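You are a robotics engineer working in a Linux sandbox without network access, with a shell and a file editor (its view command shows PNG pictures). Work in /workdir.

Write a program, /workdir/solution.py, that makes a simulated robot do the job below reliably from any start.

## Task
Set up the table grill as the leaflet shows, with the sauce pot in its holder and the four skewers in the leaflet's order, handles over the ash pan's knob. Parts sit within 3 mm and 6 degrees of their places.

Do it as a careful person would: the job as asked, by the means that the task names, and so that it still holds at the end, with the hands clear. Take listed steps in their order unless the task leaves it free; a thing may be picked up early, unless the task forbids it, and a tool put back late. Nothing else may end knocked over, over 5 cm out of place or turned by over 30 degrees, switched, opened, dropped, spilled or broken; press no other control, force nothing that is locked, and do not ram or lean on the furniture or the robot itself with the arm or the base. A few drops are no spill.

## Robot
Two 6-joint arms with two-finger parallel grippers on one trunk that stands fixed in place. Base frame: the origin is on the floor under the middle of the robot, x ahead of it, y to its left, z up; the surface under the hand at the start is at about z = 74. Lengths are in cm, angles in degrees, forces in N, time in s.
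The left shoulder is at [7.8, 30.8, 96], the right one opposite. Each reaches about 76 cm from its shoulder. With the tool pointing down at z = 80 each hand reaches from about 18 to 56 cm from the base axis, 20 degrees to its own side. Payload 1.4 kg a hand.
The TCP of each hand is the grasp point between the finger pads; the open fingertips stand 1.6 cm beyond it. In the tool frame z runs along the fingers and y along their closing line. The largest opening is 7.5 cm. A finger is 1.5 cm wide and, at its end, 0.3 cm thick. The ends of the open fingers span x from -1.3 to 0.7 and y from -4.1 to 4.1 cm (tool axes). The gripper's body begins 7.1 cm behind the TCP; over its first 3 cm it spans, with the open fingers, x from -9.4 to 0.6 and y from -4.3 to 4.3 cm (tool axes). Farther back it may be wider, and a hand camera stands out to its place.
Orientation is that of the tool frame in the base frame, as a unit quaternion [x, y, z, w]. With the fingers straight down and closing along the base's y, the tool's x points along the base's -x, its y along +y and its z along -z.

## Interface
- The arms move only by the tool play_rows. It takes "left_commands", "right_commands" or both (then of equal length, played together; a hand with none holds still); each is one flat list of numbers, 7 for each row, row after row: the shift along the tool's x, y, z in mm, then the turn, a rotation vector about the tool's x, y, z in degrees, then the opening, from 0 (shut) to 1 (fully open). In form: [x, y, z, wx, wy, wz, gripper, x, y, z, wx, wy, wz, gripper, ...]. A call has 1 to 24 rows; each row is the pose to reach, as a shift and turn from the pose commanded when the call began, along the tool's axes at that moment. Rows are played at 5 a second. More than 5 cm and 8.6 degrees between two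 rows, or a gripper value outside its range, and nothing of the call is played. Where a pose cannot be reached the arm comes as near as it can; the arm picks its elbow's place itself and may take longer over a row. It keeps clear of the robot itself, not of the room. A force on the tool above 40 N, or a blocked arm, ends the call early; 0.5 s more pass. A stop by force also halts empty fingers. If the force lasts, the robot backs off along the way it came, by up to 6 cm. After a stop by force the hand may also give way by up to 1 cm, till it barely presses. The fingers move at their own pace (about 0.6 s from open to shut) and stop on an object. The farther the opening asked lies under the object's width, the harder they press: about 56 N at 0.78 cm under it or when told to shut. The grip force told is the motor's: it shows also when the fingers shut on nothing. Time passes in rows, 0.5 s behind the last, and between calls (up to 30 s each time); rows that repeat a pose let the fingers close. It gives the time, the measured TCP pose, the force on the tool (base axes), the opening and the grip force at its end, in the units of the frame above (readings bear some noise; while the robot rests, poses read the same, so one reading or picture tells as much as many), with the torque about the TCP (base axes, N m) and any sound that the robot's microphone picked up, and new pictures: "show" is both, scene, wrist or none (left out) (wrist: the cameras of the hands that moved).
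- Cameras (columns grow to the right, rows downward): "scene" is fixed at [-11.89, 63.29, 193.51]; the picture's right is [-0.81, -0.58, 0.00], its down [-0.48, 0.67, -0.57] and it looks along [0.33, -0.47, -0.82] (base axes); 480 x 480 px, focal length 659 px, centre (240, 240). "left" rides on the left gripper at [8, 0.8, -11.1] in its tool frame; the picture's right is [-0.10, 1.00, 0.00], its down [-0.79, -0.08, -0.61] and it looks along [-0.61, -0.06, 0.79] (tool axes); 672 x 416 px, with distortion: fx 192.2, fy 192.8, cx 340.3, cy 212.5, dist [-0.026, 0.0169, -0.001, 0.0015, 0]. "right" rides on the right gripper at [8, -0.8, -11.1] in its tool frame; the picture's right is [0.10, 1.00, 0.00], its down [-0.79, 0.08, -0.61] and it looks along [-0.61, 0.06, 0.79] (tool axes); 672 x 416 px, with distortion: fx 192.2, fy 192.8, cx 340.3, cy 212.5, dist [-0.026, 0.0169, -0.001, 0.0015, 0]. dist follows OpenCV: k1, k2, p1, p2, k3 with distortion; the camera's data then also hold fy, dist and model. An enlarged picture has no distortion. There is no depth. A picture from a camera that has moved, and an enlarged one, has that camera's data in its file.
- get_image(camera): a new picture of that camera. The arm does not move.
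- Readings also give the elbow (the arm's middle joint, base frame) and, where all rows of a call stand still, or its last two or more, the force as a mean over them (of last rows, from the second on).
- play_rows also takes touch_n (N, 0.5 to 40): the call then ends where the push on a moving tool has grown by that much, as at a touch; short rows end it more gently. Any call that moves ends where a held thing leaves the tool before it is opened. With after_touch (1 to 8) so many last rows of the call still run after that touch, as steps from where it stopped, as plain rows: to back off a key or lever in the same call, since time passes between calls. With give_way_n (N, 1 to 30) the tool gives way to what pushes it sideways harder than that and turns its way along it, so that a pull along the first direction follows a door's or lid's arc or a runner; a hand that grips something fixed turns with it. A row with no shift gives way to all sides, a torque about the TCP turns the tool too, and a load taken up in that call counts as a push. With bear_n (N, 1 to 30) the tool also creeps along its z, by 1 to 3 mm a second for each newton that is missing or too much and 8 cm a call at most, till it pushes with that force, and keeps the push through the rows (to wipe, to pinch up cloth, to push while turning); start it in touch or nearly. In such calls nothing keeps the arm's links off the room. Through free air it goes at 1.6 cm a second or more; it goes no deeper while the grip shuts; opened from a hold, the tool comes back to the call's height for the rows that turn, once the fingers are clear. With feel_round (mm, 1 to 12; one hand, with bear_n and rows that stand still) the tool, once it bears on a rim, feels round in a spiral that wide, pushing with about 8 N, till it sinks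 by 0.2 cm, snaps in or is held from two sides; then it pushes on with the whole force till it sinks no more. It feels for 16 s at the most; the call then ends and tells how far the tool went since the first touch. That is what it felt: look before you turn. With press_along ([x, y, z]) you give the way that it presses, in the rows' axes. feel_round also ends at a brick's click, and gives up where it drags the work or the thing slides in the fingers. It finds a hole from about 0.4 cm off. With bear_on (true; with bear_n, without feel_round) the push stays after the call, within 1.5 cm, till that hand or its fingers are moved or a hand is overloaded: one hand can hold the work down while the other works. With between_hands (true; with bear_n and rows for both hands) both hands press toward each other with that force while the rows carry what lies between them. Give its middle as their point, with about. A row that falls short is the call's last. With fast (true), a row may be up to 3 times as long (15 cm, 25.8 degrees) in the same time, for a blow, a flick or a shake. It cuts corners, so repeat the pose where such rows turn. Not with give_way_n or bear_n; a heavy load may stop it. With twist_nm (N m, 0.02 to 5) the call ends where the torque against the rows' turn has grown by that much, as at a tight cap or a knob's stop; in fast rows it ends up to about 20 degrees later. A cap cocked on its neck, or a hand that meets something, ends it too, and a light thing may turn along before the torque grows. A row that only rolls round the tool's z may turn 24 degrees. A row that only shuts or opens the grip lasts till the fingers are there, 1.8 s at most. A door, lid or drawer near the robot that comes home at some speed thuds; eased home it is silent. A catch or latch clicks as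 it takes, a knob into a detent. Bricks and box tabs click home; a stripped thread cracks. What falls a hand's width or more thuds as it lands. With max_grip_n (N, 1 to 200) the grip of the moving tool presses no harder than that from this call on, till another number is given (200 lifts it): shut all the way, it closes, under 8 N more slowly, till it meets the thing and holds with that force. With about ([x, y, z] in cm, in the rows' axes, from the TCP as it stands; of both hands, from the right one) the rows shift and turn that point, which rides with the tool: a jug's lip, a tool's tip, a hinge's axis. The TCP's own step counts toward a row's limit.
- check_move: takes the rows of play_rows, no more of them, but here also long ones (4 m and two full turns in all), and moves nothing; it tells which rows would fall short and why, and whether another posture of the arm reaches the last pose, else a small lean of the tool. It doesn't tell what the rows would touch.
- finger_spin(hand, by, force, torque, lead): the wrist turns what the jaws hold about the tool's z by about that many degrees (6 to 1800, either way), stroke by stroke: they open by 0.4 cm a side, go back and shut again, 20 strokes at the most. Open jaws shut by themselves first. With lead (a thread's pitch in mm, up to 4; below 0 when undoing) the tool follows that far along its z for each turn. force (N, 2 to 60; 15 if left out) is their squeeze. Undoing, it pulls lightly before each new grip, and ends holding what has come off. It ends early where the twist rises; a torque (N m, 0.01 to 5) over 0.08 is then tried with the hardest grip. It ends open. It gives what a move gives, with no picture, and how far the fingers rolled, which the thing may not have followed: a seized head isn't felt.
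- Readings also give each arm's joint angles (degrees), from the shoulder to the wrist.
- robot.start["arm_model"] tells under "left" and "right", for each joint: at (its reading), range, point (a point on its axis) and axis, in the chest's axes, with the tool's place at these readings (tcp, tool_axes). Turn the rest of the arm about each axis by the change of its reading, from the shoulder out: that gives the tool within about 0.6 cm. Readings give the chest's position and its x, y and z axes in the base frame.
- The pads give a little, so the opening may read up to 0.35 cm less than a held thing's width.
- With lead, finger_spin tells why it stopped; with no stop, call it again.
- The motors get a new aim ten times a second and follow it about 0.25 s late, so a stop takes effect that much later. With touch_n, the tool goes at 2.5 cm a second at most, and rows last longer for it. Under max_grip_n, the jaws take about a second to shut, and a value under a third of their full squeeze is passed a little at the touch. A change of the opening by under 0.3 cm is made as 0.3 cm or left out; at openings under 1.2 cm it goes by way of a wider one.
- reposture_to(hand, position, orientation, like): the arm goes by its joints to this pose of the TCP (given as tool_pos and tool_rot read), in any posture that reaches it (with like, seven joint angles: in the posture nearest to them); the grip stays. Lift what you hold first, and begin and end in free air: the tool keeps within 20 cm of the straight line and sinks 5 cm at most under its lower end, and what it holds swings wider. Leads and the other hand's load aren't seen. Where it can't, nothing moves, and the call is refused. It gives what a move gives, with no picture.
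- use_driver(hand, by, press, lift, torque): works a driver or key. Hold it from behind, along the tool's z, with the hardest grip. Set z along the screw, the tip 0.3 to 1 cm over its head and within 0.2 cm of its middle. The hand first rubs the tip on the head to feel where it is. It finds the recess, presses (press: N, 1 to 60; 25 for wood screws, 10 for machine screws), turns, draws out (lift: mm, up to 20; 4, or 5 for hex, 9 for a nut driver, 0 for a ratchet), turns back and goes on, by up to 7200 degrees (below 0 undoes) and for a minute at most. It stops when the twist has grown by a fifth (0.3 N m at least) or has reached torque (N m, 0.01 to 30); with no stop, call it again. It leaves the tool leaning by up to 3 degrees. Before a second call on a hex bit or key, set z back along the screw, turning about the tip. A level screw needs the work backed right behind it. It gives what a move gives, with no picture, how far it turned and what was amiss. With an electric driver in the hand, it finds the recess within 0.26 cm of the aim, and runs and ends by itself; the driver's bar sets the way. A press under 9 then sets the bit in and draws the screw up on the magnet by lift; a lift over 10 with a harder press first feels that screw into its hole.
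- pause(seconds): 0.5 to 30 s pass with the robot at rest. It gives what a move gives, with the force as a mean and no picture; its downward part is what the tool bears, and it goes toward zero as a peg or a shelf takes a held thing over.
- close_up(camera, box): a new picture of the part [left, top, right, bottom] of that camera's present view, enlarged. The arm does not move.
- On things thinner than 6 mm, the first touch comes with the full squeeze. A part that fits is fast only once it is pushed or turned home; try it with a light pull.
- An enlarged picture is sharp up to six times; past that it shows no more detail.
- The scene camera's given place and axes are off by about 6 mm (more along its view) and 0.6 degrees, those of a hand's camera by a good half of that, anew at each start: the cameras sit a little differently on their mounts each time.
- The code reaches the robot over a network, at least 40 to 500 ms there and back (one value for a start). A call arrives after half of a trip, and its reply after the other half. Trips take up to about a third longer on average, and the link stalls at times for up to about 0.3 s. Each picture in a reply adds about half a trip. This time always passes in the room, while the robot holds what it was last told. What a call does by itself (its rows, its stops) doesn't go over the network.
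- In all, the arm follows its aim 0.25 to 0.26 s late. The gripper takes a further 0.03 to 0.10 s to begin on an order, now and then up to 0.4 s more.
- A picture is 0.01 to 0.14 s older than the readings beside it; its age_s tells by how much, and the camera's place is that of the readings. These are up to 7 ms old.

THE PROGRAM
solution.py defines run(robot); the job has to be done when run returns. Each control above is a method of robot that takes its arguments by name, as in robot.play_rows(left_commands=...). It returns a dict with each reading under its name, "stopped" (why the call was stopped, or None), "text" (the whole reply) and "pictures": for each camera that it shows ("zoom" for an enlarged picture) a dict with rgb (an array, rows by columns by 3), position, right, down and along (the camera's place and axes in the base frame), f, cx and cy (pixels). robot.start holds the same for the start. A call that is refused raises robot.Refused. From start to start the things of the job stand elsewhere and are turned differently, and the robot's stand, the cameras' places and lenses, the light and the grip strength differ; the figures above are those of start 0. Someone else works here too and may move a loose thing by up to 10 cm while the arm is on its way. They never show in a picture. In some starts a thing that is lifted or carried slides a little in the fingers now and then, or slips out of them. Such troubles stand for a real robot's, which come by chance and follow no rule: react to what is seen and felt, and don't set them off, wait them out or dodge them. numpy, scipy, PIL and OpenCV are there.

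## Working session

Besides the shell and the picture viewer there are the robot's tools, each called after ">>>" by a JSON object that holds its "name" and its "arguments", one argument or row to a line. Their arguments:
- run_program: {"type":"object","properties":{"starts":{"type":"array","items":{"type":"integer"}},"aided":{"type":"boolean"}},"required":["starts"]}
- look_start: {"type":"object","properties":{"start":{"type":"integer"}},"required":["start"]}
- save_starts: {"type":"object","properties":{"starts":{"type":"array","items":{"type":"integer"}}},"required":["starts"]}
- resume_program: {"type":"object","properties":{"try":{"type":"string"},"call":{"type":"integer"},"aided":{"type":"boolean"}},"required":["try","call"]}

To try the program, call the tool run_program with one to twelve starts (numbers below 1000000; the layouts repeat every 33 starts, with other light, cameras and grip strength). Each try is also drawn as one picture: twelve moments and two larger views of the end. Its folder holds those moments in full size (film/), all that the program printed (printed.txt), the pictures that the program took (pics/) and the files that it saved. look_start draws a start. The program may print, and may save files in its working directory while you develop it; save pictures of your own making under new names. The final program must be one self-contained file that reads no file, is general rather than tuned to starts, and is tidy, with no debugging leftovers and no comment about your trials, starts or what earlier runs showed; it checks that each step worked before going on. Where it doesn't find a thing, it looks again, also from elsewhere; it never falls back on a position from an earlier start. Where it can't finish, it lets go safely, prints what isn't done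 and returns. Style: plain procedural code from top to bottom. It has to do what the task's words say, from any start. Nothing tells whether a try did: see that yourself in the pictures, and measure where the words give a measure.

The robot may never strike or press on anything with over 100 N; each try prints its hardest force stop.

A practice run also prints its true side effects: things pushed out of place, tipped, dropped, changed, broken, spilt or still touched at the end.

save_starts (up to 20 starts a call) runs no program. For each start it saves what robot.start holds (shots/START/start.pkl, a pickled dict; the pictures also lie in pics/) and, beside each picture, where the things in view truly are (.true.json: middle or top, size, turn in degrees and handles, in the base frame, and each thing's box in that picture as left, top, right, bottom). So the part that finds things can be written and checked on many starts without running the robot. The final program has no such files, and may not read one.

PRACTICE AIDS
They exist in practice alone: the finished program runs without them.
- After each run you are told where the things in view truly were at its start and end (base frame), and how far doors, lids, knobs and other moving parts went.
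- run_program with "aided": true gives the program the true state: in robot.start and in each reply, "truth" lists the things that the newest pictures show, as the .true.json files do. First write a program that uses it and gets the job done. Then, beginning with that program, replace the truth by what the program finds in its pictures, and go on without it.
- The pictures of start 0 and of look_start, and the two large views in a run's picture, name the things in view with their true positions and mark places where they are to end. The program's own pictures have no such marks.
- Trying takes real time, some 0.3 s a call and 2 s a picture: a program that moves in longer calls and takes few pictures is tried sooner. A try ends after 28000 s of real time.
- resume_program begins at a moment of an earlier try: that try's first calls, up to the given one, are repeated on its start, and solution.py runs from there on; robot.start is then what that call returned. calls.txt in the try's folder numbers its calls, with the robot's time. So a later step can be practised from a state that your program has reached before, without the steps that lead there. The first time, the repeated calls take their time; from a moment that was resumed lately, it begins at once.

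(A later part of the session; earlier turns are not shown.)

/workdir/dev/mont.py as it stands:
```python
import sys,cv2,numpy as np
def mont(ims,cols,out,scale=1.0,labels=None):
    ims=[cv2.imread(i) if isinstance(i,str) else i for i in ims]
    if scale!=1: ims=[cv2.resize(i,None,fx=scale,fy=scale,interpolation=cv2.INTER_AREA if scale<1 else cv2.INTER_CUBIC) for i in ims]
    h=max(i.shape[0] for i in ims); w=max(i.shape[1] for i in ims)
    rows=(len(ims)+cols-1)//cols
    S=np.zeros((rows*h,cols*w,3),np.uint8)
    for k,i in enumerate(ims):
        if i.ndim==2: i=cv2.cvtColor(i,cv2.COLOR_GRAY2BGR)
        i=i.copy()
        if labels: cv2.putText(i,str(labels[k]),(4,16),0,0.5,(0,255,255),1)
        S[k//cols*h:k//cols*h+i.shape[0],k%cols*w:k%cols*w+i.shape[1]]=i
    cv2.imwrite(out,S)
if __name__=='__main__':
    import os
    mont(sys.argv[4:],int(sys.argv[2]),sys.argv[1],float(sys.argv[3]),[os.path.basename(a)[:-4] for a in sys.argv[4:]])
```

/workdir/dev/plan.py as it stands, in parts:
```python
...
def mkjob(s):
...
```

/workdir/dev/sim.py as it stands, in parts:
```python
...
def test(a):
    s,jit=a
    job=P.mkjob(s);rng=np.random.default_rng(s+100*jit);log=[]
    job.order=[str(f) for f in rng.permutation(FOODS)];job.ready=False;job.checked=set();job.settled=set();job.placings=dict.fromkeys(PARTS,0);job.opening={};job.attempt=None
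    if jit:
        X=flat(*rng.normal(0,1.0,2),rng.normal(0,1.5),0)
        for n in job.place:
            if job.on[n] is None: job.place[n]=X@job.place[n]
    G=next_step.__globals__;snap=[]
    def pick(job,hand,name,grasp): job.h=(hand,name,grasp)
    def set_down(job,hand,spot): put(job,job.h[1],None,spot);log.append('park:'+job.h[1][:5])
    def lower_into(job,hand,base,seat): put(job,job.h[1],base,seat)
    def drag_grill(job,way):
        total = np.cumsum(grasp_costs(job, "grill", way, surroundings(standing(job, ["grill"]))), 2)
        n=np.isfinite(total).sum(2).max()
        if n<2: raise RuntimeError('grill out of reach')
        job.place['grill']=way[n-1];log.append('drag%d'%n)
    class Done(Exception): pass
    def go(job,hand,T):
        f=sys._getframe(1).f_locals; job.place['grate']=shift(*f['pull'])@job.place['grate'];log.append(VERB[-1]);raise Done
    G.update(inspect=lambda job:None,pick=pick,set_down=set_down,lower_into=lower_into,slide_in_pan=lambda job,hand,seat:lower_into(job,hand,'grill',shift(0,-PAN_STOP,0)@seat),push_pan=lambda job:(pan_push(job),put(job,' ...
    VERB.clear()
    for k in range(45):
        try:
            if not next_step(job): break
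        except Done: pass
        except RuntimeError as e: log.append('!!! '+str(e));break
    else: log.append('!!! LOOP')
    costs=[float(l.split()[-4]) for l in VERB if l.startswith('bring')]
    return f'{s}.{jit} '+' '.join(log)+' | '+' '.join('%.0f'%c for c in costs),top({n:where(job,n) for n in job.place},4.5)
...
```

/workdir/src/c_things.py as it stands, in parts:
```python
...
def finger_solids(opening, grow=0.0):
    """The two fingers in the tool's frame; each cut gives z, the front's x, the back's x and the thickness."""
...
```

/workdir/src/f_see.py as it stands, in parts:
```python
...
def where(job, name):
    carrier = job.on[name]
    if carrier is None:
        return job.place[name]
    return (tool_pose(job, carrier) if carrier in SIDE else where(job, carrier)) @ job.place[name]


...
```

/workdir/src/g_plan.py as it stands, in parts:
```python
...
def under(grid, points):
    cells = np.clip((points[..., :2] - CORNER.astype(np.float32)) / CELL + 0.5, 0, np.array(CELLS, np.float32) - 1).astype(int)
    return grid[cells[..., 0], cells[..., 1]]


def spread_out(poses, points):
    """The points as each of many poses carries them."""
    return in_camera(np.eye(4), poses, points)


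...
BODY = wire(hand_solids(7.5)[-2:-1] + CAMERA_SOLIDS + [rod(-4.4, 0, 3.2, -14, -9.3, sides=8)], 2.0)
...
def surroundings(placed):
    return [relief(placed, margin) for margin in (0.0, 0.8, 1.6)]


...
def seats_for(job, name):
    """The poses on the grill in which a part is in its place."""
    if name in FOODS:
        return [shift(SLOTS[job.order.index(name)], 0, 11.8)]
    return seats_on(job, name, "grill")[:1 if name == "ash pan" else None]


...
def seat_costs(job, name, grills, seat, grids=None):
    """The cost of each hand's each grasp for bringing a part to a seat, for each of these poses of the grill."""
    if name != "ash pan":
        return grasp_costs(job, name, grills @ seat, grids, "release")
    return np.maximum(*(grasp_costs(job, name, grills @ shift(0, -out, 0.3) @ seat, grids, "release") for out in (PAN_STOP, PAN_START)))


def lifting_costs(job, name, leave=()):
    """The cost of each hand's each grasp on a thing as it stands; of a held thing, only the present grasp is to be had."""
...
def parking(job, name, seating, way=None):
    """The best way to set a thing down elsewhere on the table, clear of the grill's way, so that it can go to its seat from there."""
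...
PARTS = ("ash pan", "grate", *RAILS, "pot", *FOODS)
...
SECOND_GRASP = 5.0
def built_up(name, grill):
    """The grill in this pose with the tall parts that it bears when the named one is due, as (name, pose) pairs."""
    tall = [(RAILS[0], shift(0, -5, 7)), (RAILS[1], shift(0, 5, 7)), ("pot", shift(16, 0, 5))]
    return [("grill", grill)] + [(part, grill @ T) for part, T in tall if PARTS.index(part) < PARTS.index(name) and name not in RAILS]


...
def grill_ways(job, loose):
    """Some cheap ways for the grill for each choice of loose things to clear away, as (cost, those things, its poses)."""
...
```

```bash
cd /workdir; cat src/f_see.py src/e_arm.py
```

```text
# ---------------------------------------------------------------- what is known of the things, and how views improve it
#
# job.on[name] is what carries a thing: None for the table, another thing or a hand; job.place[name] is its pose on that.
# A view holds the pictures that a hand took from one pose, with the pose that the tool is thought to have had.

def where(job, name):
    carrier = job.on[name]
    if carrier is None:
        return job.place[name]
    return (tool_pose(job, carrier) if carrier in SIDE else where(job, carrier)) @ job.place[name]


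def put(job, name, carrier, place):
    job.on[name], job.place[name] = carrier, place


def with_load(job, name):
    """A thing and all that it carries."""
    return [name] + [n for other in job.on if job.on[other] == name for n in with_load(job, other)]


def resting(T):
    return flat(T[0, 3], T[1, 3], yaw_of(T))


def lose(job, name):
    """Note that a thing is no longer where it was thought to be; it is to be sought round that place."""
    put(job, name, None, resting(where(job, name)))
    job.lost.update(with_load(job, name))
    job.unsure.add(name)


def blockers_of(job, view, leave=()):
    return [(view["cover"], view["tool"])] + [(SHAPES[n], where(job, n)) for n in job.place if n not in leave and n not in job.lost]


def slack_of(job, name, doubt=1.0):
    """How far a thing may lie from where it is thought to be: along, then about, its own axes or those of its hand."""
    if job.on[name] in SIDE:
        return np.array([0.15, 0.03, 0.15, 0.3, 1.0, 0.3]) * max(doubt, 0.5)
    if name == "ash pan" and job.on[name]:
        return np.array([0.1, 0.4 if name in job.unsure else 0.05, 0.01, 0.02, 0.02, 0.5])
    if name in job.unsure and (job.on[name] or name in FOODS):
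        return np.array([0.4, 0.4, 0.3, 2, 2, 2])
    if job.on[name] == "grill":
        return np.array([0.02, 0.02, 0.02, 0.1, 0.1, 0.1])
    doubt = 1.0 if name in job.unsure else doubt
    if name in FOODS:
        return np.array((0.3, 0.5, 0.05, 0.3, 0.2, 2) if job.on[name] else (0.5, 0.5, 0.2, 2, 2, 3)) * doubt
    if name in RAILS:
        return np.array([0.15, 0.15, 0.03, 0.3, 0.05, 0.7]) * doubt
    return np.array([0.5, 0.5, 0.02, 0.05, 0.05, 0.05 if name == "pot" else 2]) * doubt


def match(job, views, names, spreads, start=None, slack=None):
    """Fit the views' tools and the named things to the pictures; start and slack give other first guesses and ties."""
    poses = {name: where(job, name) for name in job.place}
    poses.update({k: view["tool"] for k, view in enumerate(views)})
    hands = {view["hand"]: k for k, view in enumerate(views)}
    poses.update({name: poses[hands[hand]] @ job.place[name] for name, hand in job.on.items() if hand in hands})
    ties = [(None, k, view["guess"], view["slack"]) for k, view in enumerate(views)]
    for name, carrier in job.on.items():
        sigma = (slack or {}).get(name, slack_of(job, name))
        if carrier in hands:
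            ties.append((name, hands[carrier], inv(job.place[name]), sigma))
        else:
            ties.append((None, name, poses[name], sigma) if carrier in SIDE else (carrier, name, job.place[name], sigma))
    sightings = [(picture, k, name, SHAPES[name], [(view["cover"], k)] + [(SHAPES[n], n) for n in job.place if n != name and n not in job.lost])
                 for k, view in enumerate(views) for picture in view["pictures"] for name in names]
    return fit({**poses, **(start or {})}, ties, sightings, spreads)


def adopt(job, views, poses, names):
    hands = {view["hand"]: k for k, view in enumerate(views)}
    for k, view in enumerate(views):
        view["tool"] = poses[k]
    for name in names:
        carrier = hands.get(job.on[name], job.on[name])
        if carrier not in SIDE:
            job.place[name] = poses[name] if carrier is None else inv(poses[carrier]) @ poses[name]


def specks_of(name, count, halo=0):
    """Points spread through the coloured parts of a thing, others on the wood around it, and their colours' numbers."""
    rng, shape = np.random.default_rng(0), SHAPES[name]
    handles = [("handle", rod(x, 3.3, 0.79, -14.5, -7.53, 1)) for x in SLOTS * 6] if name == "skewer rest" and halo else []
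    parts = [(list(COLOURS).index(colour), solid.reshape(-1, 3)) for colour, solid in shape["parts"] + handles if colour in COLOURS]
    parts = parts or [(list(COLOURS).index("brown"), solid.reshape(-1, 3)) for _, solid in shape["parts"]]
    areas = np.array([np.prod(np.sort(np.ptp(corners, axis=0))[1:]) for _, corners in parts])
    chosen = [parts[k] for k in np.searchsorted(np.cumsum(areas), (np.arange(count) + 0.5) / count * areas.sum())]
    points = [rng.dirichlet(np.full(len(corners), 1.5 / len(corners))) @ corners for _, corners in chosen]
    for angle in np.arange(halo) * 2 * np.pi / max(halo, 1):
        way = np.array([np.cos(angle), np.sin(angle), 0])
        points.append(shape["middle"] * [1, 1, 0] + way / np.abs(way / (np.ptp(shape["corners"], axis=0) / 2 + 3)).max())
    return np.array(points), np.array([colour for colour, _ in chosen] + [len(COLOURS) - 1] * halo)


def colour_share(job, views, name, T):
    """How much of the thing's visible surface has the right colour, for the worst of its main colours."""
    if name in RAILS:
        return 0.5
    points, colours = specks_of(name, 150)
    points, total, count = carry(T, points), np.zeros(len(COLOURS)), np.full(len(COLOURS), 2.0)
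    for view in views:
        camera = view["tool"] @ view["pictures"][0]["mount"]
        clear = ~hidden(camera[:3, 3], points, blockers_of(job, view, [name]))
        seen = carry(inv(camera), points)
        for picture in view["pictures"]:
            shown = clear & in_frame(picture, seen)
            scores = colour_scores(picture, colour_maps(picture, job.wood[view["hand"]]), seen[shown], colours[shown])
            total += np.bincount(colours[shown], scores, len(COLOURS))
            count += np.bincount(colours[shown], None, len(COLOURS))
    return (total / count)[np.bincount(colours, None, len(COLOURS)) > 36].min()


def in_camera(camera, poses, points, directions=False):
    V = (inv(camera) @ poses).astype(np.float32)
    return points.astype(np.float32) @ V[:, :3, :3].transpose(0, 2, 1) + (0 if directions else V[:, None, :3, 3])


def flats(xs, ys, yaws, z=TABLE):
    """All poses with these places and turns."""
    x, y, yaw = (a.ravel() for a in np.meshgrid(xs, ys, np.radians(yaws), indexing="ij"))
    T = np.tile(shift(0, 0, z), (len(x), 1, 1))
    T[:, 0, 0], T[:, 0, 1], T[:, 1, 0], T[:, 1, 1], T[:, 0, 3], T[:, 1, 3] = np.cos(yaw), -np.sin(yaw), np.sin(yaw), np.cos(yaw), x, y
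    return T


def best_apart(poses, scores, count, distance, angle):
    """The numbers of the best poses, leaving out those that are close to a better one."""
    chosen, scores = [], scores.copy()
    for _ in range(min(count, len(poses))):
        chosen.append(scores.argmax())
        T = poses[chosen[-1]]
        alike = np.einsum("nij,ij->n", poses[:, :3, :3], T[:3, :3]) > 1 + 2 * np.cos(np.radians(angle))
        scores[alike & (np.linalg.norm(poses[:, :3, 3] - T[:3, 3], axis=1) < distance)] = -np.inf
    return chosen


def colour_votes(job, views, name, poses, count, halo=0):
    """For each pose of a thing, how well the pictures' colours agree where nothing known is in the way."""
    points, colours = specks_of(name, count, halo)
    votes = np.zeros(len(poses))
    for view in views:
        for picture in view["pictures"]:
            camera = view["tool"] @ picture["mount"]
            maps = colour_maps(picture, job.wood[view["hand"]])
            if ("open", name) not in picture:
                u, v = np.meshgrid(np.linspace(0, picture["size"][0], 84), np.linspace(0, picture["size"][1], 52))
                rays = np.c_[(np.c_[u.ravel(), v.ravel()] - picture["centre"]) / picture["f"], np.ones(u.size)] @ camera[:3, :3].T
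                far = (camera[2, 3] - TABLE - 5) / np.maximum(-rays[:, 2], 0.2)
                shut = hidden(camera[:3, 3], camera[:3, 3] + rays * far[:, None], blockers_of(job, view, with_load(job, name)))
                picture["open", name] = np.pad(cv2.resize(1 - shut.reshape(u.shape).astype(np.float32), np.array(maps.shape[:0:-1]) - 2), 1)
            maps = (maps - 0.2) * picture["open", name]
            for i in range(0, len(poses), 20000):
                votes[i:i + 20000] += colour_scores(picture, maps, in_camera(camera, poses[i:i + 20000], points), colours).mean(1)
    return votes


def edge_votes(job, views, name, poses, level):
    """For poses of a thing that lie close together, how well its edges meet those of the pictures."""
    shape, votes = SHAPES[name], np.zeros(len(poses))
    for view in views:
        camera = view["tool"] @ view["pictures"][0]["mount"]
        blockers = blockers_of(job, view, [name])
        shown = [edges_in_view(picture, camera, shape, poses[len(poses) // 2], blockers) for picture in view["pictures"]]
        stride = 1 + sum(map(len, shown)) // 150
        for picture, index in zip(view["pictures"], shown):
            index = index[::stride]
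            seen, runs = in_camera(camera, poses, shape["points"][index]), in_camera(camera, poses, shape["runs"][index], True)
            votes += (edge_scores(picture, level, seen, runs) - 0.08) @ shape["lengths"][index] * stride / shape["outline"]
    return votes


def nudged(T, reach, turn, count=7):
    """Poses round T that are shifted along the table and turned about the upright."""
    steps = np.linspace(-1, 1, count)
    return shift(*T[:3, 3]) @ flats(steps * reach, steps * reach, steps * turn, 0) @ pose(T[:3, :3])


def candidates(job, views, name, seeds, depths=(0,)):
    """The likeliest poses of a thing near the seeds; depths are shifts along the line of sight to try as well."""
    others = relief(standing(job, [name, *job.lost]))
    seeds = seeds[np.mean(under(others, in_camera(np.eye(4), seeds, specks_of(name, 16)[0])) > TABLE + 0.1, 1) < 0.15]
    votes = colour_votes(job, views, name, seeds, 16, 8)
    seeds = seeds[np.argsort(-votes)[:4000]]
    eye = (views[0]["tool"] @ views[0]["pictures"][0]["mount"])[:3, 3]
    found = []
    for seed in seeds[best_apart(seeds, colour_votes(job, views, name, seeds, 100, 40), 12, 3.0, 25)]:
        tried = []
        for depth in depths:
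            T = shift(*unit(seed[:3, 3] - eye) * depth) @ seed
            for reach, turn, level in ((2.4, 12, 2), (0.8, 4, 1)):
                poses = nudged(T, reach, turn)
                votes = 2 * edge_votes(job, views, name, poses, level) + colour_votes(job, views, name, poses, 60)
                T = poses[votes.argmax()]
            tried.append((votes.max(), T, pose(T[:3, :3], [*T[:2, 3], seed[2, 3]])))
        found.append(max(tried, key=lambda trial: trial[0]))
    votes, poses, resting = map(np.array, zip(*found))
    return [(poses[k], resting[k]) for k in best_apart(poses, votes, 3, 1.0, 8)]


def locate(job, views, name, guesses, carrier=None):
    """The guess that fits best, as its mark and the fitted poses; None if the pictures bear out none of them.

    Each guess is a pose that the pictures suggest and the nearest pose in which the thing could rest.
    """
    best, known = None, (dict(job.on), dict(job.place))
    for T, resting in guesses:
        put(job, name, carrier, resting if carrier is None else inv(where(job, carrier)) @ resting)
        start = {n: T @ inv(resting) @ where(job, n) for n in with_load(job, name)}
        poses, shares = match(job, views, [name], (0.8, 0.8, 0.6, 0.5, 0.4, 0.3, 0.2, 0.2), start)
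        share, length = shares.get(name, (0, 0))
        colour = colour_share(job, [{**view, "tool": poses[k]} for k, view in enumerate(views)], name, poses[name])
        TRACE('  locate', name, 'share %.2f colour %.2f length %d' % (share, colour, length), poses[name][:3, 3], '%.0f' % yaw_of(poses[name]))
        mark = share + 0.5 * colour + 0.15 * np.log(share * length / SHAPES[name]["outline"] / 10 + 1e-6)
        if share > 0.5 and colour > 0.25 and length > (400 if name == "leaflet" else 100) and (best is None or mark > best[0]):
            best = mark, poses
    job.on, job.place = known
    return best


def steadied(views, doubt=1.0):
    return [{**view, "guess": view["tool"], "slack": np.repeat([0.2, 0.5], 3) * doubt} for view in views]


def table_seeds(job, name, near=None):
    """Poses in which a thing may stand or lie on the table, anywhere or near a known place; the leaflet stands behind the rest."""
    xs, ys = np.arange(20, 90, 1.5), np.arange(-84, 50, 1.5)
    if near is not None:
        xs, ys = xs[np.abs(xs - near[0, 3]) < 16], ys[np.abs(ys - near[1, 3]) < 16]
    if name == "leaflet":
        others = [where(job, other)[1, 3] for other in job.place]
        return flats(np.arange(54, 100, 2.0), np.arange(min(others) - 16, max(others) + 1, 2.0), np.arange(-135, -44, 9))
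    yaws = [0] if name == "pot" else np.arange(0, 180 if name in ("grate", "rail stand") else 360, 15)
    return flats(xs, ys, yaws, TABLE + (1.4 if name in FOODS else 0))


def anchor(job, views):
    """Correct the hands' first views by the grill; it tells how each camera stands to the table and to the other one."""
    found = []
    for view in views:
        guesses = candidates(job, [view], "grill", table_seeds(job, "grill"), (-6, -3, 0, 3, 6))
        guesses += [(T @ spin(2, 180), resting @ spin(2, 180)) for T, resting in guesses[:1]]
        found.append((locate(job, [view], "grill", guesses) or (0, None), view))
    (_, best), _ = max(found, key=lambda pair: pair[0][0])
    good = []
    for (mark, poses), view in found:
        if mark > 0.8:
            same = min((best["grill"] @ spin(2, a) for a in (0, 180)), key=lambda T: gap(T, poses["grill"])[1])
            if np.all(np.array(gap(same, poses["grill"])) < (12, 15)):
                put(job, "grill", None, best["grill"])
                view["tool"] = same @ inv(poses["grill"]) @ poses[0]
                good.append(view)
    return good


def improve(job, views, spreads=(0.5, 0.4, 0.3, 0.2)):
    names = [name for name in job.place if name not in job.lost]
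    adopt(job, views, match(job, views, names, spreads)[0], names)


def seats_on(job, name, base):
    """The free poses in which the grill, the rail stand or the skewer rest can bear a part."""
    tipped = ((0, 0), (1.8, 0), (3.6, 0), (4.6, 14), (6.2, 12.5), (7.8, 10))
    seats = {("ash pan", "grill"): [shift(0, -6.5, 1.4) @ spin(0, tilt) @ shift(0, -out, 0) for out, tilt in tipped],
             ("grate", "grill"): [shift(0, 0, 4.58) @ spin(2, a) for a in (0, 180)],
             ("pot", "grill"): [shift(16, 0, 5.0) @ spin(2, a) for a in range(0, 360, 30)],
             ("rail", "grill"): [shift(0, y, 7.0) @ spin(2, a) for y in (-5, 5) for a in (0, 180)],
             ("rail", "rail stand"): [shift(0, y, 0.4) @ spin(2, a) for y in (-2.2, 2.2) for a in (0, 180)],
             ("skewer", "grill"): [shift(x, 0, 11.8) for x in SLOTS],
             ("skewer", "skewer rest"): [spin(2, a) @ shift(x, 0, 3.3) for x in SLOTS for a in (0, 180)]}
    kind, alike = ("rail", RAILS) if name in RAILS else ("skewer", FOODS) if name in FOODS else (name, ())
    taken = [job.place[n][:3, 3] for n in alike if n != name and job.on.get(n) == base]
    return [T for T in seats.get((kind, base), []) if all(np.linalg.norm(T[:3, 3] - p) > 2 for p in taken)]


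def enter(job, views, name, near=None):
    """Search the views for a thing, first in the seats that it may have, and enter it among the known things."""
    base, found = None, None
    for base in ["rail stand", "skewer rest"] + ["grill"] * (name in job.handled):
        if base in job.place and seats_on(job, name, base):
            seats = where(job, base) @ np.array(seats_on(job, name, base))
            seats = seats[::2] if name in RAILS else seats[np.argsort(-colour_votes(job, views, name, seats, 100))[:6 if name == "ash pan" else 2]]
            found = locate(job, steadied(views), name, zip(seats, seats), base)
            if found is not None:
                break
    if found is None and name not in RAILS:
        base, found = None, locate(job, steadied(views), name, candidates(job, views, name, table_seeds(job, name, near)))
    if found is not None:
        put(job, name, base, found[1][name] if base is None else inv(found[1][base]) @ found[1][name])
        job.lost.discard(name)
        improve(job, views)
    return found is not None


def learn_wood(job, view):
    """The table's colour as this hand's camera shows it."""
    points, found = flats(np.arange(34, 64, 1.0), np.arange(-60, 20, 1.0), [0])[:, :3, 3], []
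    for picture in view["pictures"]:
        seen = carry(inv(view["tool"] @ picture["mount"]), points)
        pixels = project(picture, seen[in_frame(picture, seen)])
        found += list(tints(sample(picture["tones"][0], pixels[None]))[0]) if len(pixels) else []
    found = np.array(found)
    middle = np.median(found, 0)
    for width in (2.0, 1.5, 1.0, 1.0):
        middle = np.median(found[np.all(np.abs(found - middle) < width * np.array([0.3, 0.05, 0.05]), 1)], 0)
    job.wood[view["hand"]] = middle
# ---------------------------------------------------------------- the arm's kinematics

LOW = np.array([-90.0, -60, 27, -88, 2, -118])
HIGH = np.array([110.0, 118, 175, 88, 178, 118])
DOWN = spin(1, 180)


def arm_frames(hand, q):
    """The frames of the six joints and of the tool, for joint angles q."""
    s = SIDE[hand]
    steps = [shift(6, 30 * s, 96) @ spin(2, -s * q[0]), shift(2, 0, 0) @ spin(1, q[1]), shift(0, 0, 26.4) @ spin(1, q[2] - 90),
             shift(24.5, 0, 6) @ spin(1, q[3] - 90), shift(0, 0, -7.4) @ spin(0, s * (q[4] - 90)), spin(2, s * q[5]),
             shift(-4.4, 0, -16.63) @ DOWN]
    frames = [steps[0]]
    for step in steps[1:]:
        frames.append(frames[-1] @ step)
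    return frames


def joints_for(hand, T):
    """Joint angles for one or many tool poses; the elbow comes out straight where the arm is too short."""
    s, fore = SIDE[hand], np.hypot(24.5, 6)
    R = T[..., :3, :3] @ DOWN[:3, :3]
    wrist = T[..., :3, 3] + R @ [4.4, 0, 16.63] - [6, 30 * s, 96]
    heading = np.arctan2(wrist[..., 1], wrist[..., 0])
    c, n = np.cos(heading)[..., None], np.sin(heading)[..., None]
    ahead, aside = c * R[..., 0, :] + n * R[..., 1, :], c * R[..., 1, :] - n * R[..., 0, :]
    pitch = np.arctan2(ahead[..., 2], R[..., 2, 2])
    x, z = np.hypot(wrist[..., 0], wrist[..., 1]) - 2 + 7.4 * np.sin(pitch), wrist[..., 2] + 7.4 * np.cos(pitch)
    bend = (x * x + z * z - 26.4 ** 2 - fore ** 2) / (2 * 26.4 * fore)
    bend = np.arccos(np.clip(bend, -1, 0.997))
    shoulder = np.arctan2(x, z) - np.arctan2(fore * np.sin(bend), 26.4 + fore * np.cos(bend))
    elbow = bend + np.arctan2(6, 24.5)
    return np.degrees(np.stack([-s * heading, shoulder, elbow, pitch - shoulder - elbow + np.pi,
                                np.pi / 2 + s * np.arcsin(np.clip(-aside[..., 2], -1, 1)),
                                s * np.arctan2(aside[..., 0], aside[..., 1])], -1))


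def joint_room(q):
    """Degrees left to the nearest joint limit; those of an elbow that is nearly straight count less."""
    return np.minimum((q - LOW) * [1, 1, 0.55, 1, 1, 1], HIGH - q).min(-1)


def tool_at(hand, q):
    return arm_frames(hand, q)[-1]


def aimed(hand, p, tilt=0.0, roll=0.0):
    """The tool at p, leaning away from its shoulder by tilt and rolled about its fingers."""
    heading = np.degrees(np.arctan2(p[1] - 30 * SIDE[hand], p[0] - 6))
    return shift(*p) @ spin(2, heading) @ spin(1, -tilt) @ spin(2, roll) @ DOWN


# The tool truly lies off its readings. job.error[hand] holds what explains that: six joint offsets, a turn of the tool
# and a shift of the base; job.doubt[hand] is their covariance.

ERROR_AT_FIRST = np.array([1.0] * 6 + [2.5] * 3 + [0.3] * 3)
ERROR_PER_MOVE = np.array([0.15] * 6 + [0.15] * 3 + [0.12] * 3)


def read_joints(reply, hand):
    return np.delete(np.array(reply[hand + "_joint angles"], float), 2)


def read_pose(reply, hand):
    return tool_at(hand, read_joints(reply, hand))


def corrected(hand, error, q):
    return shift(*error[9:]) @ tool_at(hand, q + error[:6]) @ from_six([0, 0, 0, *error[6:9]])


def tool_pose(job, hand):
    return corrected(hand, job.error[hand], read_joints(job.reply, hand))


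def joints_to(job, hand, T):
    """The joint readings at which the tool truly has these poses."""
    error = job.error[hand]
    return joints_for(hand, shift(*-error[9:]) @ T @ inv(from_six([0, 0, 0, *error[6:9]]))) - error[:6]


def learn_error(job, view):
    hand, q = view["hand"], view["joints"]
    moved = np.abs(q - job.last_seen_at.get(hand, q)).max()
    P = job.doubt[hand] + np.diag(ERROR_PER_MOVE ** 2) * (0.3 + min(moved / 20, 3))
    for _ in range(2):
        now = corrected(hand, job.error[hand], q)
        J = np.array([to_six(inv(now) @ corrected(hand, job.error[hand] + 0.01 * d, q)) / 0.01 for d in np.eye(12)]).T
        gain = P @ J.T @ np.linalg.inv(J @ P @ J.T + np.eye(6) * 0.02 ** 2)
        job.error[hand] = job.error[hand] + gain @ to_six(inv(now) @ view["tool"])
    job.doubt[hand], job.last_seen_at[hand] = P - gain @ J @ P, q
```

```bash
cd /workdir/dev; cat trace.py judge.py tr.sh ed.py; sed -n 1,40p plan.py
```

```text
# development only
import pickle as _pk, time as _tm, sys as _sys, copy as _cp
_sys.path.insert(0,'/workdir/dev')
np.set_printoptions(precision=2,suppress=True,linewidth=220)
_T0=_tm.time(); _N=[0]; _TRUTH={}; _CALLS=[0]; _JOB=[None]
def TRACE(*a):
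    t=_JOB[0].reply['t'] if _JOB[0] else 0
    open('trace.txt','a').write('[%d %.0f %.0f] '%(_CALLS[0],t,_tm.time()-_T0)+' '.join(('%.2f'%x if isinstance(x,(float,np.floating)) else str(x)) for x in a)+'\n')
class _Spy:
    def __init__(s,r): s.r=r; s.start=r.start; s.Refused=r.Refused
    def __getattr__(s,k):
        def f(**kw):
            _CALLS[0]+=1; r=getattr(s.r,k)(**kw)
            if r.get('truth') is not None and k=='get_image': _TRUTH['now']=r['truth'] if _TRUTH.get('fresh',1) else _TRUTH['now']+[t for t in r['truth'] if t not in _TRUTH['now']]; _TRUTH['fresh']=0
            if k=='play_rows': _TRUTH['fresh']=1
            if r.get('sound'): TRACE('SOUND',r['sound'])
            elif k=='play_rows':
                extra=[l for l in r['text'].split('\n') if l and not l.startswith(('stops so far','t:','left_','right_','chest','left joints allow','right joints allow'))]
                if extra: TRACE('TEXT',extra)
            return r
        return f
def TRACE_START(job): job.robot=_Spy(job.robot); _JOB[0]=job
def _slim(v): return {**v,'pictures':[{k:x for k,x in p.items() if k in('rgb','f','centre','mount','size')} for p in v['pictures']]}
def _state(job): return {k:_cp.deepcopy(v) for k,v in vars(job).items() if k not in('robot','reply','lens')}|{'reply':{k:v for k,v in job.reply.items() if k not in('pictures',)},'lens':{h:{k:p[k] for k in('f','centre','size')} for h,p in job.lens.items()}}
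def TRACE_SAVE(tag,job,views):
    _pk.dump((_state(job),[[_slim(v) for v in vs] for vs in views],_TRUTH.get('now')),open(f'{tag}.pkl','wb'))
def TRACE_STATE(job,tag): _pk.dump(_state(job),open(f'state_{_CALLS[0]}.pkl','wb')); TRACE('STATE',tag)
def TRACE_LOOK(job,views,shares,focus):
    view=views[0]
    from mot1 import true_poses
    _N[0]+=1; o=''
    tr=_TRUTH.get('now')
    if tr:
        W=true_poses(tr); ref=[n for n in focus if n in W and n not in RAILS and job.on[n] not in SIDE]; ref.sort(key=lambda n:n!='grill')
        for n in focus:
            for t in tr:
                if ref and n!=ref[0]:
                    for m,T in true_poses([t]).items():
                        if (m==n or (m in RAILS and n in RAILS)):
                            X=inv(W[ref[0]])@T; Y=inv(where(job,ref[0]))@where(job,n)
                            mid=np.r_[SHAPES[n]['middle'],1]; c=(inv(W[ref[0]])@np.r_[t['centre'],1])[:3]; d=(Y@mid)[:3]-c
                            if np.linalg.norm(d)<2.5: o+=f' | {n} true {c} err {d} yaw {(yaw_of(Y)-yaw_of(X)+90)%180-90:.1f} tilt {t["tilt"]} est {np.degrees(np.arccos(min(1,Y[2,2]))):.1f}'
    TRACE('look',_N[0],''.join(v['hand'][0] for v in views),'corr %.2f %.1f'%gap(view['guess'],view['tool']),' '.join('%s%s %.2f/%d'%('*'*(n in focus),n[:5],*shares[n]) for n in shares if n in focus or (shares[n][0]<0.5 and shares[n][1]>200)),o)
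    st=_state(job); vs=[_slim(v) for v in views]
    for p in [p for v in vs for p in v['pictures']]: p['rgb']=cv2.imencode('.jpg',p['rgb'],[1,95])[1]
    v=vs[0]; v['more']=vs[1:]
    _pk.dump((st,v,tr),open(f'look{_N[0]}.pkl','wb'))
def TRACE_RESUME(job):
    import os
    if job.reply['t']>1 and os.path.exists('/workdir/dev/resume.pkl'):
        st=_pk.load(open('/workdir/dev/resume.pkl','rb'))
        for k,v in st.items():
            if k not in('reply',): setattr(job,k,v)
# judge.py RUN: worst offsets at the last look of each start
from lib import *
import glob,re
for d in sorted(glob.glob(f'/workdir/runs/{int(sys.argv[1]):03d}_*')):
    N=sorted(int(re.findall(r'look(\d+)',f)[0]) for f in glob.glob(d+'/look*.pkl'))
    if not N: print(d[-8:],'no looks'); continue
    st,v,tr=pickle.load(open(f'{d}/look{N[-1]}.pkl','rb')); W=true_poses(tr); o=[]
    if 'grill' not in W: print(d[-8:],'no grill'); continue
    for t in tr:
        p=(inv(W['grill'])@np.r_[t['centre'],1])[:3]; n=t['name']; k=n.split()[0]
        s={'ash':(0,-2.15,2.8),'fire':(0,0,6.2),'notched':(0,5*np.sign(p[1]),10),'sauce':(16,0,7.2)}.get(k)
        if k in FOODS: s=(SLOTS[st['order'].index(k)],-3.45,11.73)
        if s is None: continue
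        e=np.linalg.norm(p-s); tilt=min(t['tilt'],180-t['tilt'])
        o.append('%s %.2f%s'%(k[:4],e,' t%d'%tilt if tilt else '')+('!!' if e>0.29 or tilt>4 else ''))
    print(d[-8:],' | '.join(o),len(o))
#!/bin/bash
# tr.sh RUN START [from to]: compact trace;  with a 5th arg: full
f=/workdir/runs/$(printf %03d $1)_start$2/trace.txt
awk -v a=${3:-0} -v b=${4:-99999} '{c=substr($1,2)+0; if(c>=a&&c<=b)print}' $f | if [ -n "$5" ]; then grep -v "  reach" | cut -c1-${W:-230}; else grep -E "STATE|bring|done|TROUBLE|closed|SOUND|TEXT|plan|SLID|pull|inspected" | cut -c1-170; fi
def sub(p,*pairs):
    import glob
    p=glob.glob('/workdir/src/'+p+'_*.py')[0] if len(p)==1 else p
    s=open(p).read()
    for a,b in pairs:
        assert a in s,(p,a)
        s=s.replace(a,b)
    open(p,'w').write(s)
def cut(p,a,b,new):
    import glob
    p=glob.glob('/workdir/src/'+p+'_*.py')[0]
    s=open(p).read();i=s.index(a);j=s.index(b,i+1) if b else len(s)
    open(p,'w').write(s[:i]+new+s[j:])
from base import *
use('a','b','c','d','e','f','g')
from top import top
def TRACE(*a): pass
L=pickle.load(open('lays.pkl','rb'))
def mkjob(s):
    W,edge=L[s]
    job=SimpleNamespace(on={},place={},wood={},lost=set(),error={h:np.zeros(12) for h in SIDE},order=list(FOODS),unsure=set(),handled=set(),chores=0,grasp={},placings=dict.fromkeys(PARTS,0))
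    job.setbacks={name: np.zeros((2, len(g))) for name, g in GRASPS.items()}
    for n,T in W.items(): put(job,n,None,T)
    for n in RAILS: put(job,n,'rail stand',inv(W['rail stand'])@W[n])
    for n in FOODS:
        if W[n][2,3]>76.8: put(job,n,'skewer rest',inv(W['skewer rest'])@W[n])
    P=np.vstack([carry(T,SHAPES[n]['corners']) for n,T in W.items() if n not in FOODS and n not in('leaflet',)])
    job.table=(P[:,0].min()-2,P[:,0].max(),P[:,1].min()-2,P[:,1].max()+2)
    return job
def test(s):
    job=mkjob(s);t=time.time()
    lc={n:lifting_costs(job,n).min() for n in PARTS}
    r=grill_plan(job)
    o=f'{s} t {time.time()-t:.1f} lift '+' '.join('%.1f'%c for c in lc.values())
    W={n:where(job,n) for n in job.place}
    if r is None: return o+' NONE',top(W,4.5)
    way,moves=r
    o+=f' way {len(way)} turn {gap(way[0],way[-1])[1]:.0f} d {gap(way[0],way[-1])[0]:.0f} {[m[:2] for m in moves]}'
    return o,top(W,4.5,extra=[(way[:,:2,3],(255,255,0))],ghost=[('grill',way[-1])]+[(m[0],m[3]) for m in moves])
if __name__=='__main__':
    from multiprocessing import Pool
    cv2.setNumThreads(1);ims=[];S=[int(a) for a in sys.argv[1:]] or list(range(33))
    with Pool(2) as p:
        for o,im in p.imap(test,S): print(o,flush=True);ims.append(im)
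    mont(ims[:17],2 if len(S)<7 else 4,'/workdir/view/a.png',1,S[:17])
    if len(ims)>17: mont(ims[17:],4,'/workdir/view/b.png',1,S[17:])
```

```bash
cd /workdir/dev; sed -i 's/job.placings=dict.fromkeys(PARTS,0);job.opening={}/job.placings=dict.fromkeys(THINGS,0);job.on_edge={};job.opening={}/' sim.py; cat py; time ./py sim.py j0 2>&1 | cut -c1-200
```

```text
#!/bin/bash
cd /workdir/dev; OMP_NUM_THREADS=1 PYTHONPATH=/workdir/dev:$PYTHONPATH exec python3 "$@"
0.0 park:ash p drag15 | 5 5 0 0 2 1 1 0 2
1.0 park:ash p drag7 | 2 2 1 1 2 0 0 0 0
2.0 !!! there is no room to work at the grill | 
3.0 park:pot drag13 | 7 1 1 1 1 0 0 0 0
4.0 park:pot park:ash p drag12 | 6 2 2 3 4 0 0 0 0
5.0 park:pot drag11 park:ash p park:maize park:chees | 12 7 1 1 2 2 3 6 1 3 7 1
6.0 park:ash p drag7 | 2 3 1 1 1 1 0 0 1
7.0 park:pot park:ash p drag11 drag5 | 5 3 1 1 2 0 0 0 0
8.0 park:ash p drag15 | 7 1 1 1 2 0 0 0 0
9.0 park:ash p park:grate drag9 | 4 2 1 1 2 0 0 0 0
10.0 !!! there is no room to work at the grill | 
11.0 !!! there is no room to work at the grill | 
12.0 park:pot drag15 park:maize | 7 1 1 1 2 0 7 0 0 0
13.0 park:ash p drag9 | 3 3 1 1 1 0 0 0 0
14.0 park:pot park:ash p drag12 drag4 park:ash p pull 4.25 left [ -0.05   4.46   1.41 126.41  40.83 -28.22] [-8.  0.  0.] | 13 6 inf 6 1 1 3 0 0 0 0
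15.0 park:pot drag11 park:ash p | 11 2 1 0 0 3 0 1 0 0
16.0 park:pot park:ash p drag5 | 8 2 1 1 1 0 0 0 0
17.0 park:ash p drag13 | 6 1 1 1 2 0 1 0 0
18.0 park:pot drag11 park:ash p | 12 6 1 1 1 3 0 0 0 0
19.0 park:ash p park:grate drag13 drag7 | 4 2 0 1 2 5 1 5 2
20.0 park:pot park:ash p park:grate drag7 | 5 1 2 3 2 0 0 0 0
21.0 !!! there is no room to work at the grill | 
22.0 drag11 pull 0.20 left [ -9.49   3.89   1.54  39.77 137.25 -13.69] [-5.64  2.05  0.  ] park:sausa park:maize park:peppe park:chees | 6 inf 2 3 3 0 7 1 7 1 8 1 6 1
23.0 park:maize drag16 drag4 park:ash p | 10 5 1 1 1 2 0 0 0 0
24.0 park:ash p drag7 | 2 1 0 1 3 0 1 1 0
25.0 park:pot park:ash p drag3 | 2 7 1 2 1 0 0 0 0
26.0 !!! there is no room to work at the grill | 
27.0 drag12 park:maize park:chees | 7 1 1 1 0 4 6 1 6 6 1
28.0 park:pot park:ash p park:grate drag9 park:maize | 6 1 0 1 3 1 6 0 2 0
29.0 park:pot park:maize drag10 park:ash p | 9 4 1 1 4 2 0 0 0 0
30.0 park:pot drag7 | 8 1 0 0 2 0 0 0 0
31.0 park:pot park:ash p drag5 pull 0.29 left [   7.47   -3.81    1.6  -154.76   56.34   41.47] [-6.  0.  0.] | 3 inf 2 1 1 2 0 0 0 0
32.0 park:pot park:ash p drag7 pull 3.40 left [  9.36  -3.17   1.54 139.98  69.18 -48.2 ] [-4.    6.93  0.  ] | 2 inf 2 1 1 2 0 0 0 0
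real	4m53.338s
user	9m10.608s
sys	0m13.046s
```

```bash
cd /workdir/dev; diff src_bak5/g_plan.py ../src/g_plan.py; cat > /tmp/t.py <<'E'
from lib import *
import plan as P
for s in (2,10,11,21,26):
    job=P.mkjob(s)
    lc={n:lifting_costs(job,n).min() for n in PARTS}
    lc2={n:lifting_costs(job,n,['grill']).min() for n in PARTS}
    print(s,' '.join('%s %.1f/%.1f'%(n[:5],lc[n],lc2[n]) for n in lc))
E
./py /tmp/t.py
```

```text
48a49
>     """Points on the fingers; first those on their slim ends."""
50c51,53
<     return np.vstack([solids[[0, 6], 0].reshape(-1, 3), solids[:, 1].reshape(-1, 3), solids[[4, 5, 10, 11]].mean(1).reshape(-1, 3)])
---
>     rings = np.vstack([solids[[0, 6], 0], solids[[0, 6, 1, 7, 2, 8], 1]])
>     roots = [np.linspace(ring[3], ring[2], count) for k, count in ((3, 4), (4, 5), (5, 7)) for ring in solids[[k, k + 6], 1]]
>     return np.vstack([*rings, *roots])
53c56
< def pinch(point, heading, tilt, lean=0.0):
---
> def pinch(point, heading, tilt):
55c58
<     return shift(*point) @ spin(2, heading) @ spin(0, lean) @ spin(1, -tilt) @ DOWN
---
>     return shift(*point) @ spin(2, heading) @ spin(1, -tilt) @ DOWN
76c79
<         grasps = [(pinch((0, y, 0.5), h, t, lean), 1.58, 3.1, (-9.4 - y) / 4 + abs(t) / 35 + abs(lean) / 25 + (h < 0) / 3)
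---
>         grasps = [(shift(0, y, 0) @ spin(1, lean) @ pinch((0, 0, 0.5), h, t), 1.58, 3.1, (-9.4 - y) / 4 + abs(t) / 35 + abs(lean) / 25 + (h < 0) / 3)
101,102c104,106
<     fingers, body = spread_out(tools, finger_points(opening)), spread_out(tools, BODY)
<     tight, wide = ((under(grids[k], fingers) > fingers[..., 2] + 0.15).any(1) | (under(grids[k + 1], body) > body[..., 2] - 0.6 - k).any(1)
---
>     points = spread_out(tools, np.vstack([finger_points(opening), BODY]))
>     tips, body = points[:, :32], points[:, 32:]
>     tight, wide = ((under(grids[k], tips) > tips[..., 2] + 0.15).any(1) | (under(grids[k + 1], body) > body[..., 2] - 0.6 - k).any(1)
2 ash p 0.0/0.0 grate inf/inf first 0.0/0.0 secon 0.0/0.0 pot 0.0/0.0 sausa 0.0/0.0 maize 0.0/0.0 peppe 0.2/0.2 chees 0.0/0.0
10 ash p 0.0/0.0 grate inf/inf first 0.2/0.2 secon 0.4/0.4 pot 0.5/0.0 sausa 0.0/0.0 maize 0.0/0.0 peppe 0.0/0.0 chees 0.0/0.0
11 ash p 2.7/2.7 grate inf/inf first 0.2/0.2 secon 0.2/0.2 pot 0.0/0.0 sausa 0.0/0.0 maize 0.2/0.2 peppe 0.0/0.0 chees 0.0/0.0
21 ash p 0.2/0.0 grate inf/inf first 0.0/0.0 secon 0.0/0.0 pot 0.7/0.7 sausa 0.0/0.0 maize 0.0/0.0 peppe 0.0/0.0 chees 0.0/0.0
26 ash p 0.7/0.7 grate inf/inf first 0.2/0.2 secon 0.2/0.2 pot 0.0/0.0 sausa 0.0/0.0 maize 0.0/0.0 peppe 0.2/0.2 chees 0.0/0.0
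```

```bash
cd /workdir/dev; cat base.py | head -30; cat > /tmp/t.py <<'E'
from lib import *
import plan as P
G=grill_ways.__globals__
old=G['working_costs']
def wc(job,grills):
    w=old(job,grills); print(len(grills),{n[:5]:np.isfinite(c).sum(1).tolist() for n,c in w.items()}); return w
G['working_costs']=wc
for s in (2,10,11,21,26):
    job=P.mkjob(s)
    loose = [name for name in PARTS if job.on[name] is None and name not in job.lost and np.isfinite(lifting_costs(job, name).min())]
    ways=grill_ways(job,loose); print(s,loose,[(round(w[0],1),w[1],len(w[2])) for w in ways[:4]])
E
./py /tmp/t.py
```

```text
import pickle,sys,time,json,glob
sys.path.insert(0,'/workdir/dev')
from mont import mont
def use(*names):
    for n in names:
        f=glob.glob(f'/workdir/src/{n}_*.py')[0]
        exec(compile(open(f).read(),f,'exec'),sys._getframe(1).f_globals)
import numpy as np, cv2
np.set_printoptions(precision=2,suppress=True,linewidth=200)
337 {'ash p': [88, 94], 'grate': [94, 94], 'first': [8, 94], 'secon': [8, 8], 'pot': [4, 4], 'sausa': [4, 4], 'maize': [4, 4], 'peppe': [4, 4], 'chees': [4, 4]}
2 ['ash pan', 'pot'] [(np.float64(30.9), ('ash pan',), 13), (np.float64(30.9), ('ash pan',), 15), (np.float64(32.8), ('ash pan',), 11), (np.float64(34.9), ('ash pan', 'pot'), 15)]
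193 {'ash p': [44, 46], 'grate': [46, 46], 'first': [3, 46], 'secon': [3, 3], 'pot': [3, 3], 'sausa': [3, 3], 'maize': [3, 3], 'peppe': [3, 3], 'chees': [3, 3]}
10 ['ash pan', 'pot'] [(np.float64(31.2), ('ash pan',), 11), (np.float64(33.5), ('ash pan', 'pot'), 9), (np.float64(36.2), ('ash pan', 'pot'), 14)]
210 {'ash p': [23, 30], 'grate': [30, 30], 'first': [4, 30], 'secon': [4, 4], 'pot': [2, 3], 'sausa': [3, 3], 'maize': [3, 3], 'peppe': [3, 3], 'chees': [3, 3]}
11 ['ash pan', 'pot'] [(np.float64(34.5), ('ash pan', 'pot'), 11), (np.float64(39.4), ('ash pan', 'pot'), 15)]
87 {'ash p': [22, 25], 'grate': [25, 25], 'first': [6, 25], 'secon': [6, 6], 'pot': [5, 5], 'sausa': [5, 5], 'maize': [5, 5], 'peppe': [5, 5], 'chees': [5, 5]}
21 ['ash pan', 'pot'] [(np.float64(31.5), ('ash pan',), 6), (np.float64(33.0), ('ash pan',), 7), (np.float64(33.1), ('ash pan',), 9), (np.float64(33.9), ('ash pan', 'pot'), 6)]
142 {'ash p': [19, 23], 'grate': [23, 23], 'first': [1, 23], 'secon': [1, 1], 'pot': [0, 0]}
26 ['ash pan', 'pot'] []
```

```bash
cd /workdir/dev; cat > /tmp/t.py <<'E'
from lib import *
import plan as P
G=grill_ways.__globals__
old=G['working_costs']
def wc(job,grills):
    w=old(job,grills); print(len(grills),{n[:5]:np.isfinite(c).sum(1).tolist() for n,c in w.items()}); return w
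G['working_costs']=wc
newc=G['crowding']
def ofp(opening):
    solids = np.array(finger_solids(opening))
    return np.vstack([solids[[0, 6], 0].reshape(-1, 3), solids[:, 1].reshape(-1, 3), solids[[4, 5, 10, 11]].mean(1).reshape(-1, 3)])
def oldc(grids,tools,opening):
    fingers, body = spread_out(tools, ofp(opening)), spread_out(tools, BODY)
    tight, wide = ((under(grids[k], fingers) > fingers[..., 2] + 0.15).any(1) | (under(grids[k + 1], body) > body[..., 2] - 0.6 - k).any(1) for k in (0, 1))
    return np.where(tight, np.inf, wide * 1.5)
for s in (2,26):
  for c in (oldc,newc):
    G['crowding']=c
    job=P.mkjob(s)
    loose = [name for name in PARTS if job.on[name] is None and name not in job.lost and np.isfinite(lifting_costs(job, name).min())]
    ways=grill_ways(job,loose); print(s,loose,[(round(w[0],1),w[1],len(w[2])) for w in ways[:4]])
    for n in PARTS: print(n,np.isfinite(lifting_costs(job,n)).sum(1),end=' ')
    print()
    if ways:
        way=ways[0][2]
        for name in ways[0][1]:
            grids = surroundings(built_up(name, way[-1]))
            seating = np.concatenate([seat_costs(job, name, way[-1:], seat, grids) for seat in seats_for(job, name)], 2)
            print(name,np.isfinite(seating).sum(),parking(job, name, np.minimum(seating, 3 * SECOND_GRASP), way)[0])
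E
./py /tmp/t.py
```

```text
337 {'ash p': [216, 235], 'grate': [235, 235], 'first': [53, 202], 'secon': [53, 53], 'pot': [36, 37], 'sausa': [37, 37], 'maize': [37, 37], 'peppe': [37, 37], 'chees': [37, 37]}
2 ['ash pan', 'pot'] [(np.float64(21.3), ('ash pan',), 7), (np.float64(21.4), (), 9), (np.float64(23.3), ('ash pan',), 13), (np.float64(24.2), ('pot',), 9)]
ash pan [5 3] grate [0 0] first rail [14  0] second rail [14  0] pot [ 0 22] sausage [ 0 30] maize [ 0 34] pepper [ 0 26] cheese [ 0 32] 
ash pan 4 3.101431895451563
337 {'ash p': [88, 94], 'grate': [94, 94], 'first': [8, 94], 'secon': [8, 8], 'pot': [4, 4], 'sausa': [4, 4], 'maize': [4, 4], 'peppe': [4, 4], 'chees': [4, 4]}
2 ['ash pan', 'pot'] [(np.float64(30.9), ('ash pan',), 13), (np.float64(30.9), ('ash pan',), 15), (np.float64(32.8), ('ash pan',), 11), (np.float64(34.9), ('ash pan', 'pot'), 15)]
ash pan [5 3] grate [0 0] first rail [14  0] second rail [14  0] pot [ 0 22] sausage [ 0 30] maize [ 0 34] pepper [ 0 26] cheese [ 0 32] 
ash pan 3 inf
142 {'ash p': [63, 114], 'grate': [114, 114], 'first': [25, 87], 'secon': [25, 25], 'pot': [15, 15], 'sausa': [15, 15], 'maize': [15, 15], 'peppe': [15, 15], 'chees': [15, 15]}
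26 ['ash pan', 'pot'] [(np.float64(23.0), ('ash pan',), 5), (np.float64(24.0), ('ash pan',), 9), (np.float64(26.1), ('ash pan', 'pot'), 5), (np.float64(26.7), ('ash pan',), 13)]
ash pan [3 2] grate [0 0] first rail [11  0] second rail [11  0] pot [ 0 26] sausage [ 0 30] maize [ 0 32] pepper [ 0 29] cheese [ 0 32] 
ash pan 6 5.775838677164584
142 {'ash p': [19, 23], 'grate': [23, 23], 'first': [1, 23], 'secon': [1, 1], 'pot': [0, 0]}
26 ['ash pan', 'pot'] []
ash pan [3 2] grate [0 0] first rail [11  0] second rail [11  0] pot [ 0 25] sausage [ 0 30] maize [ 0 32] pepper [ 0 29] cheese [ 0 32] 
```

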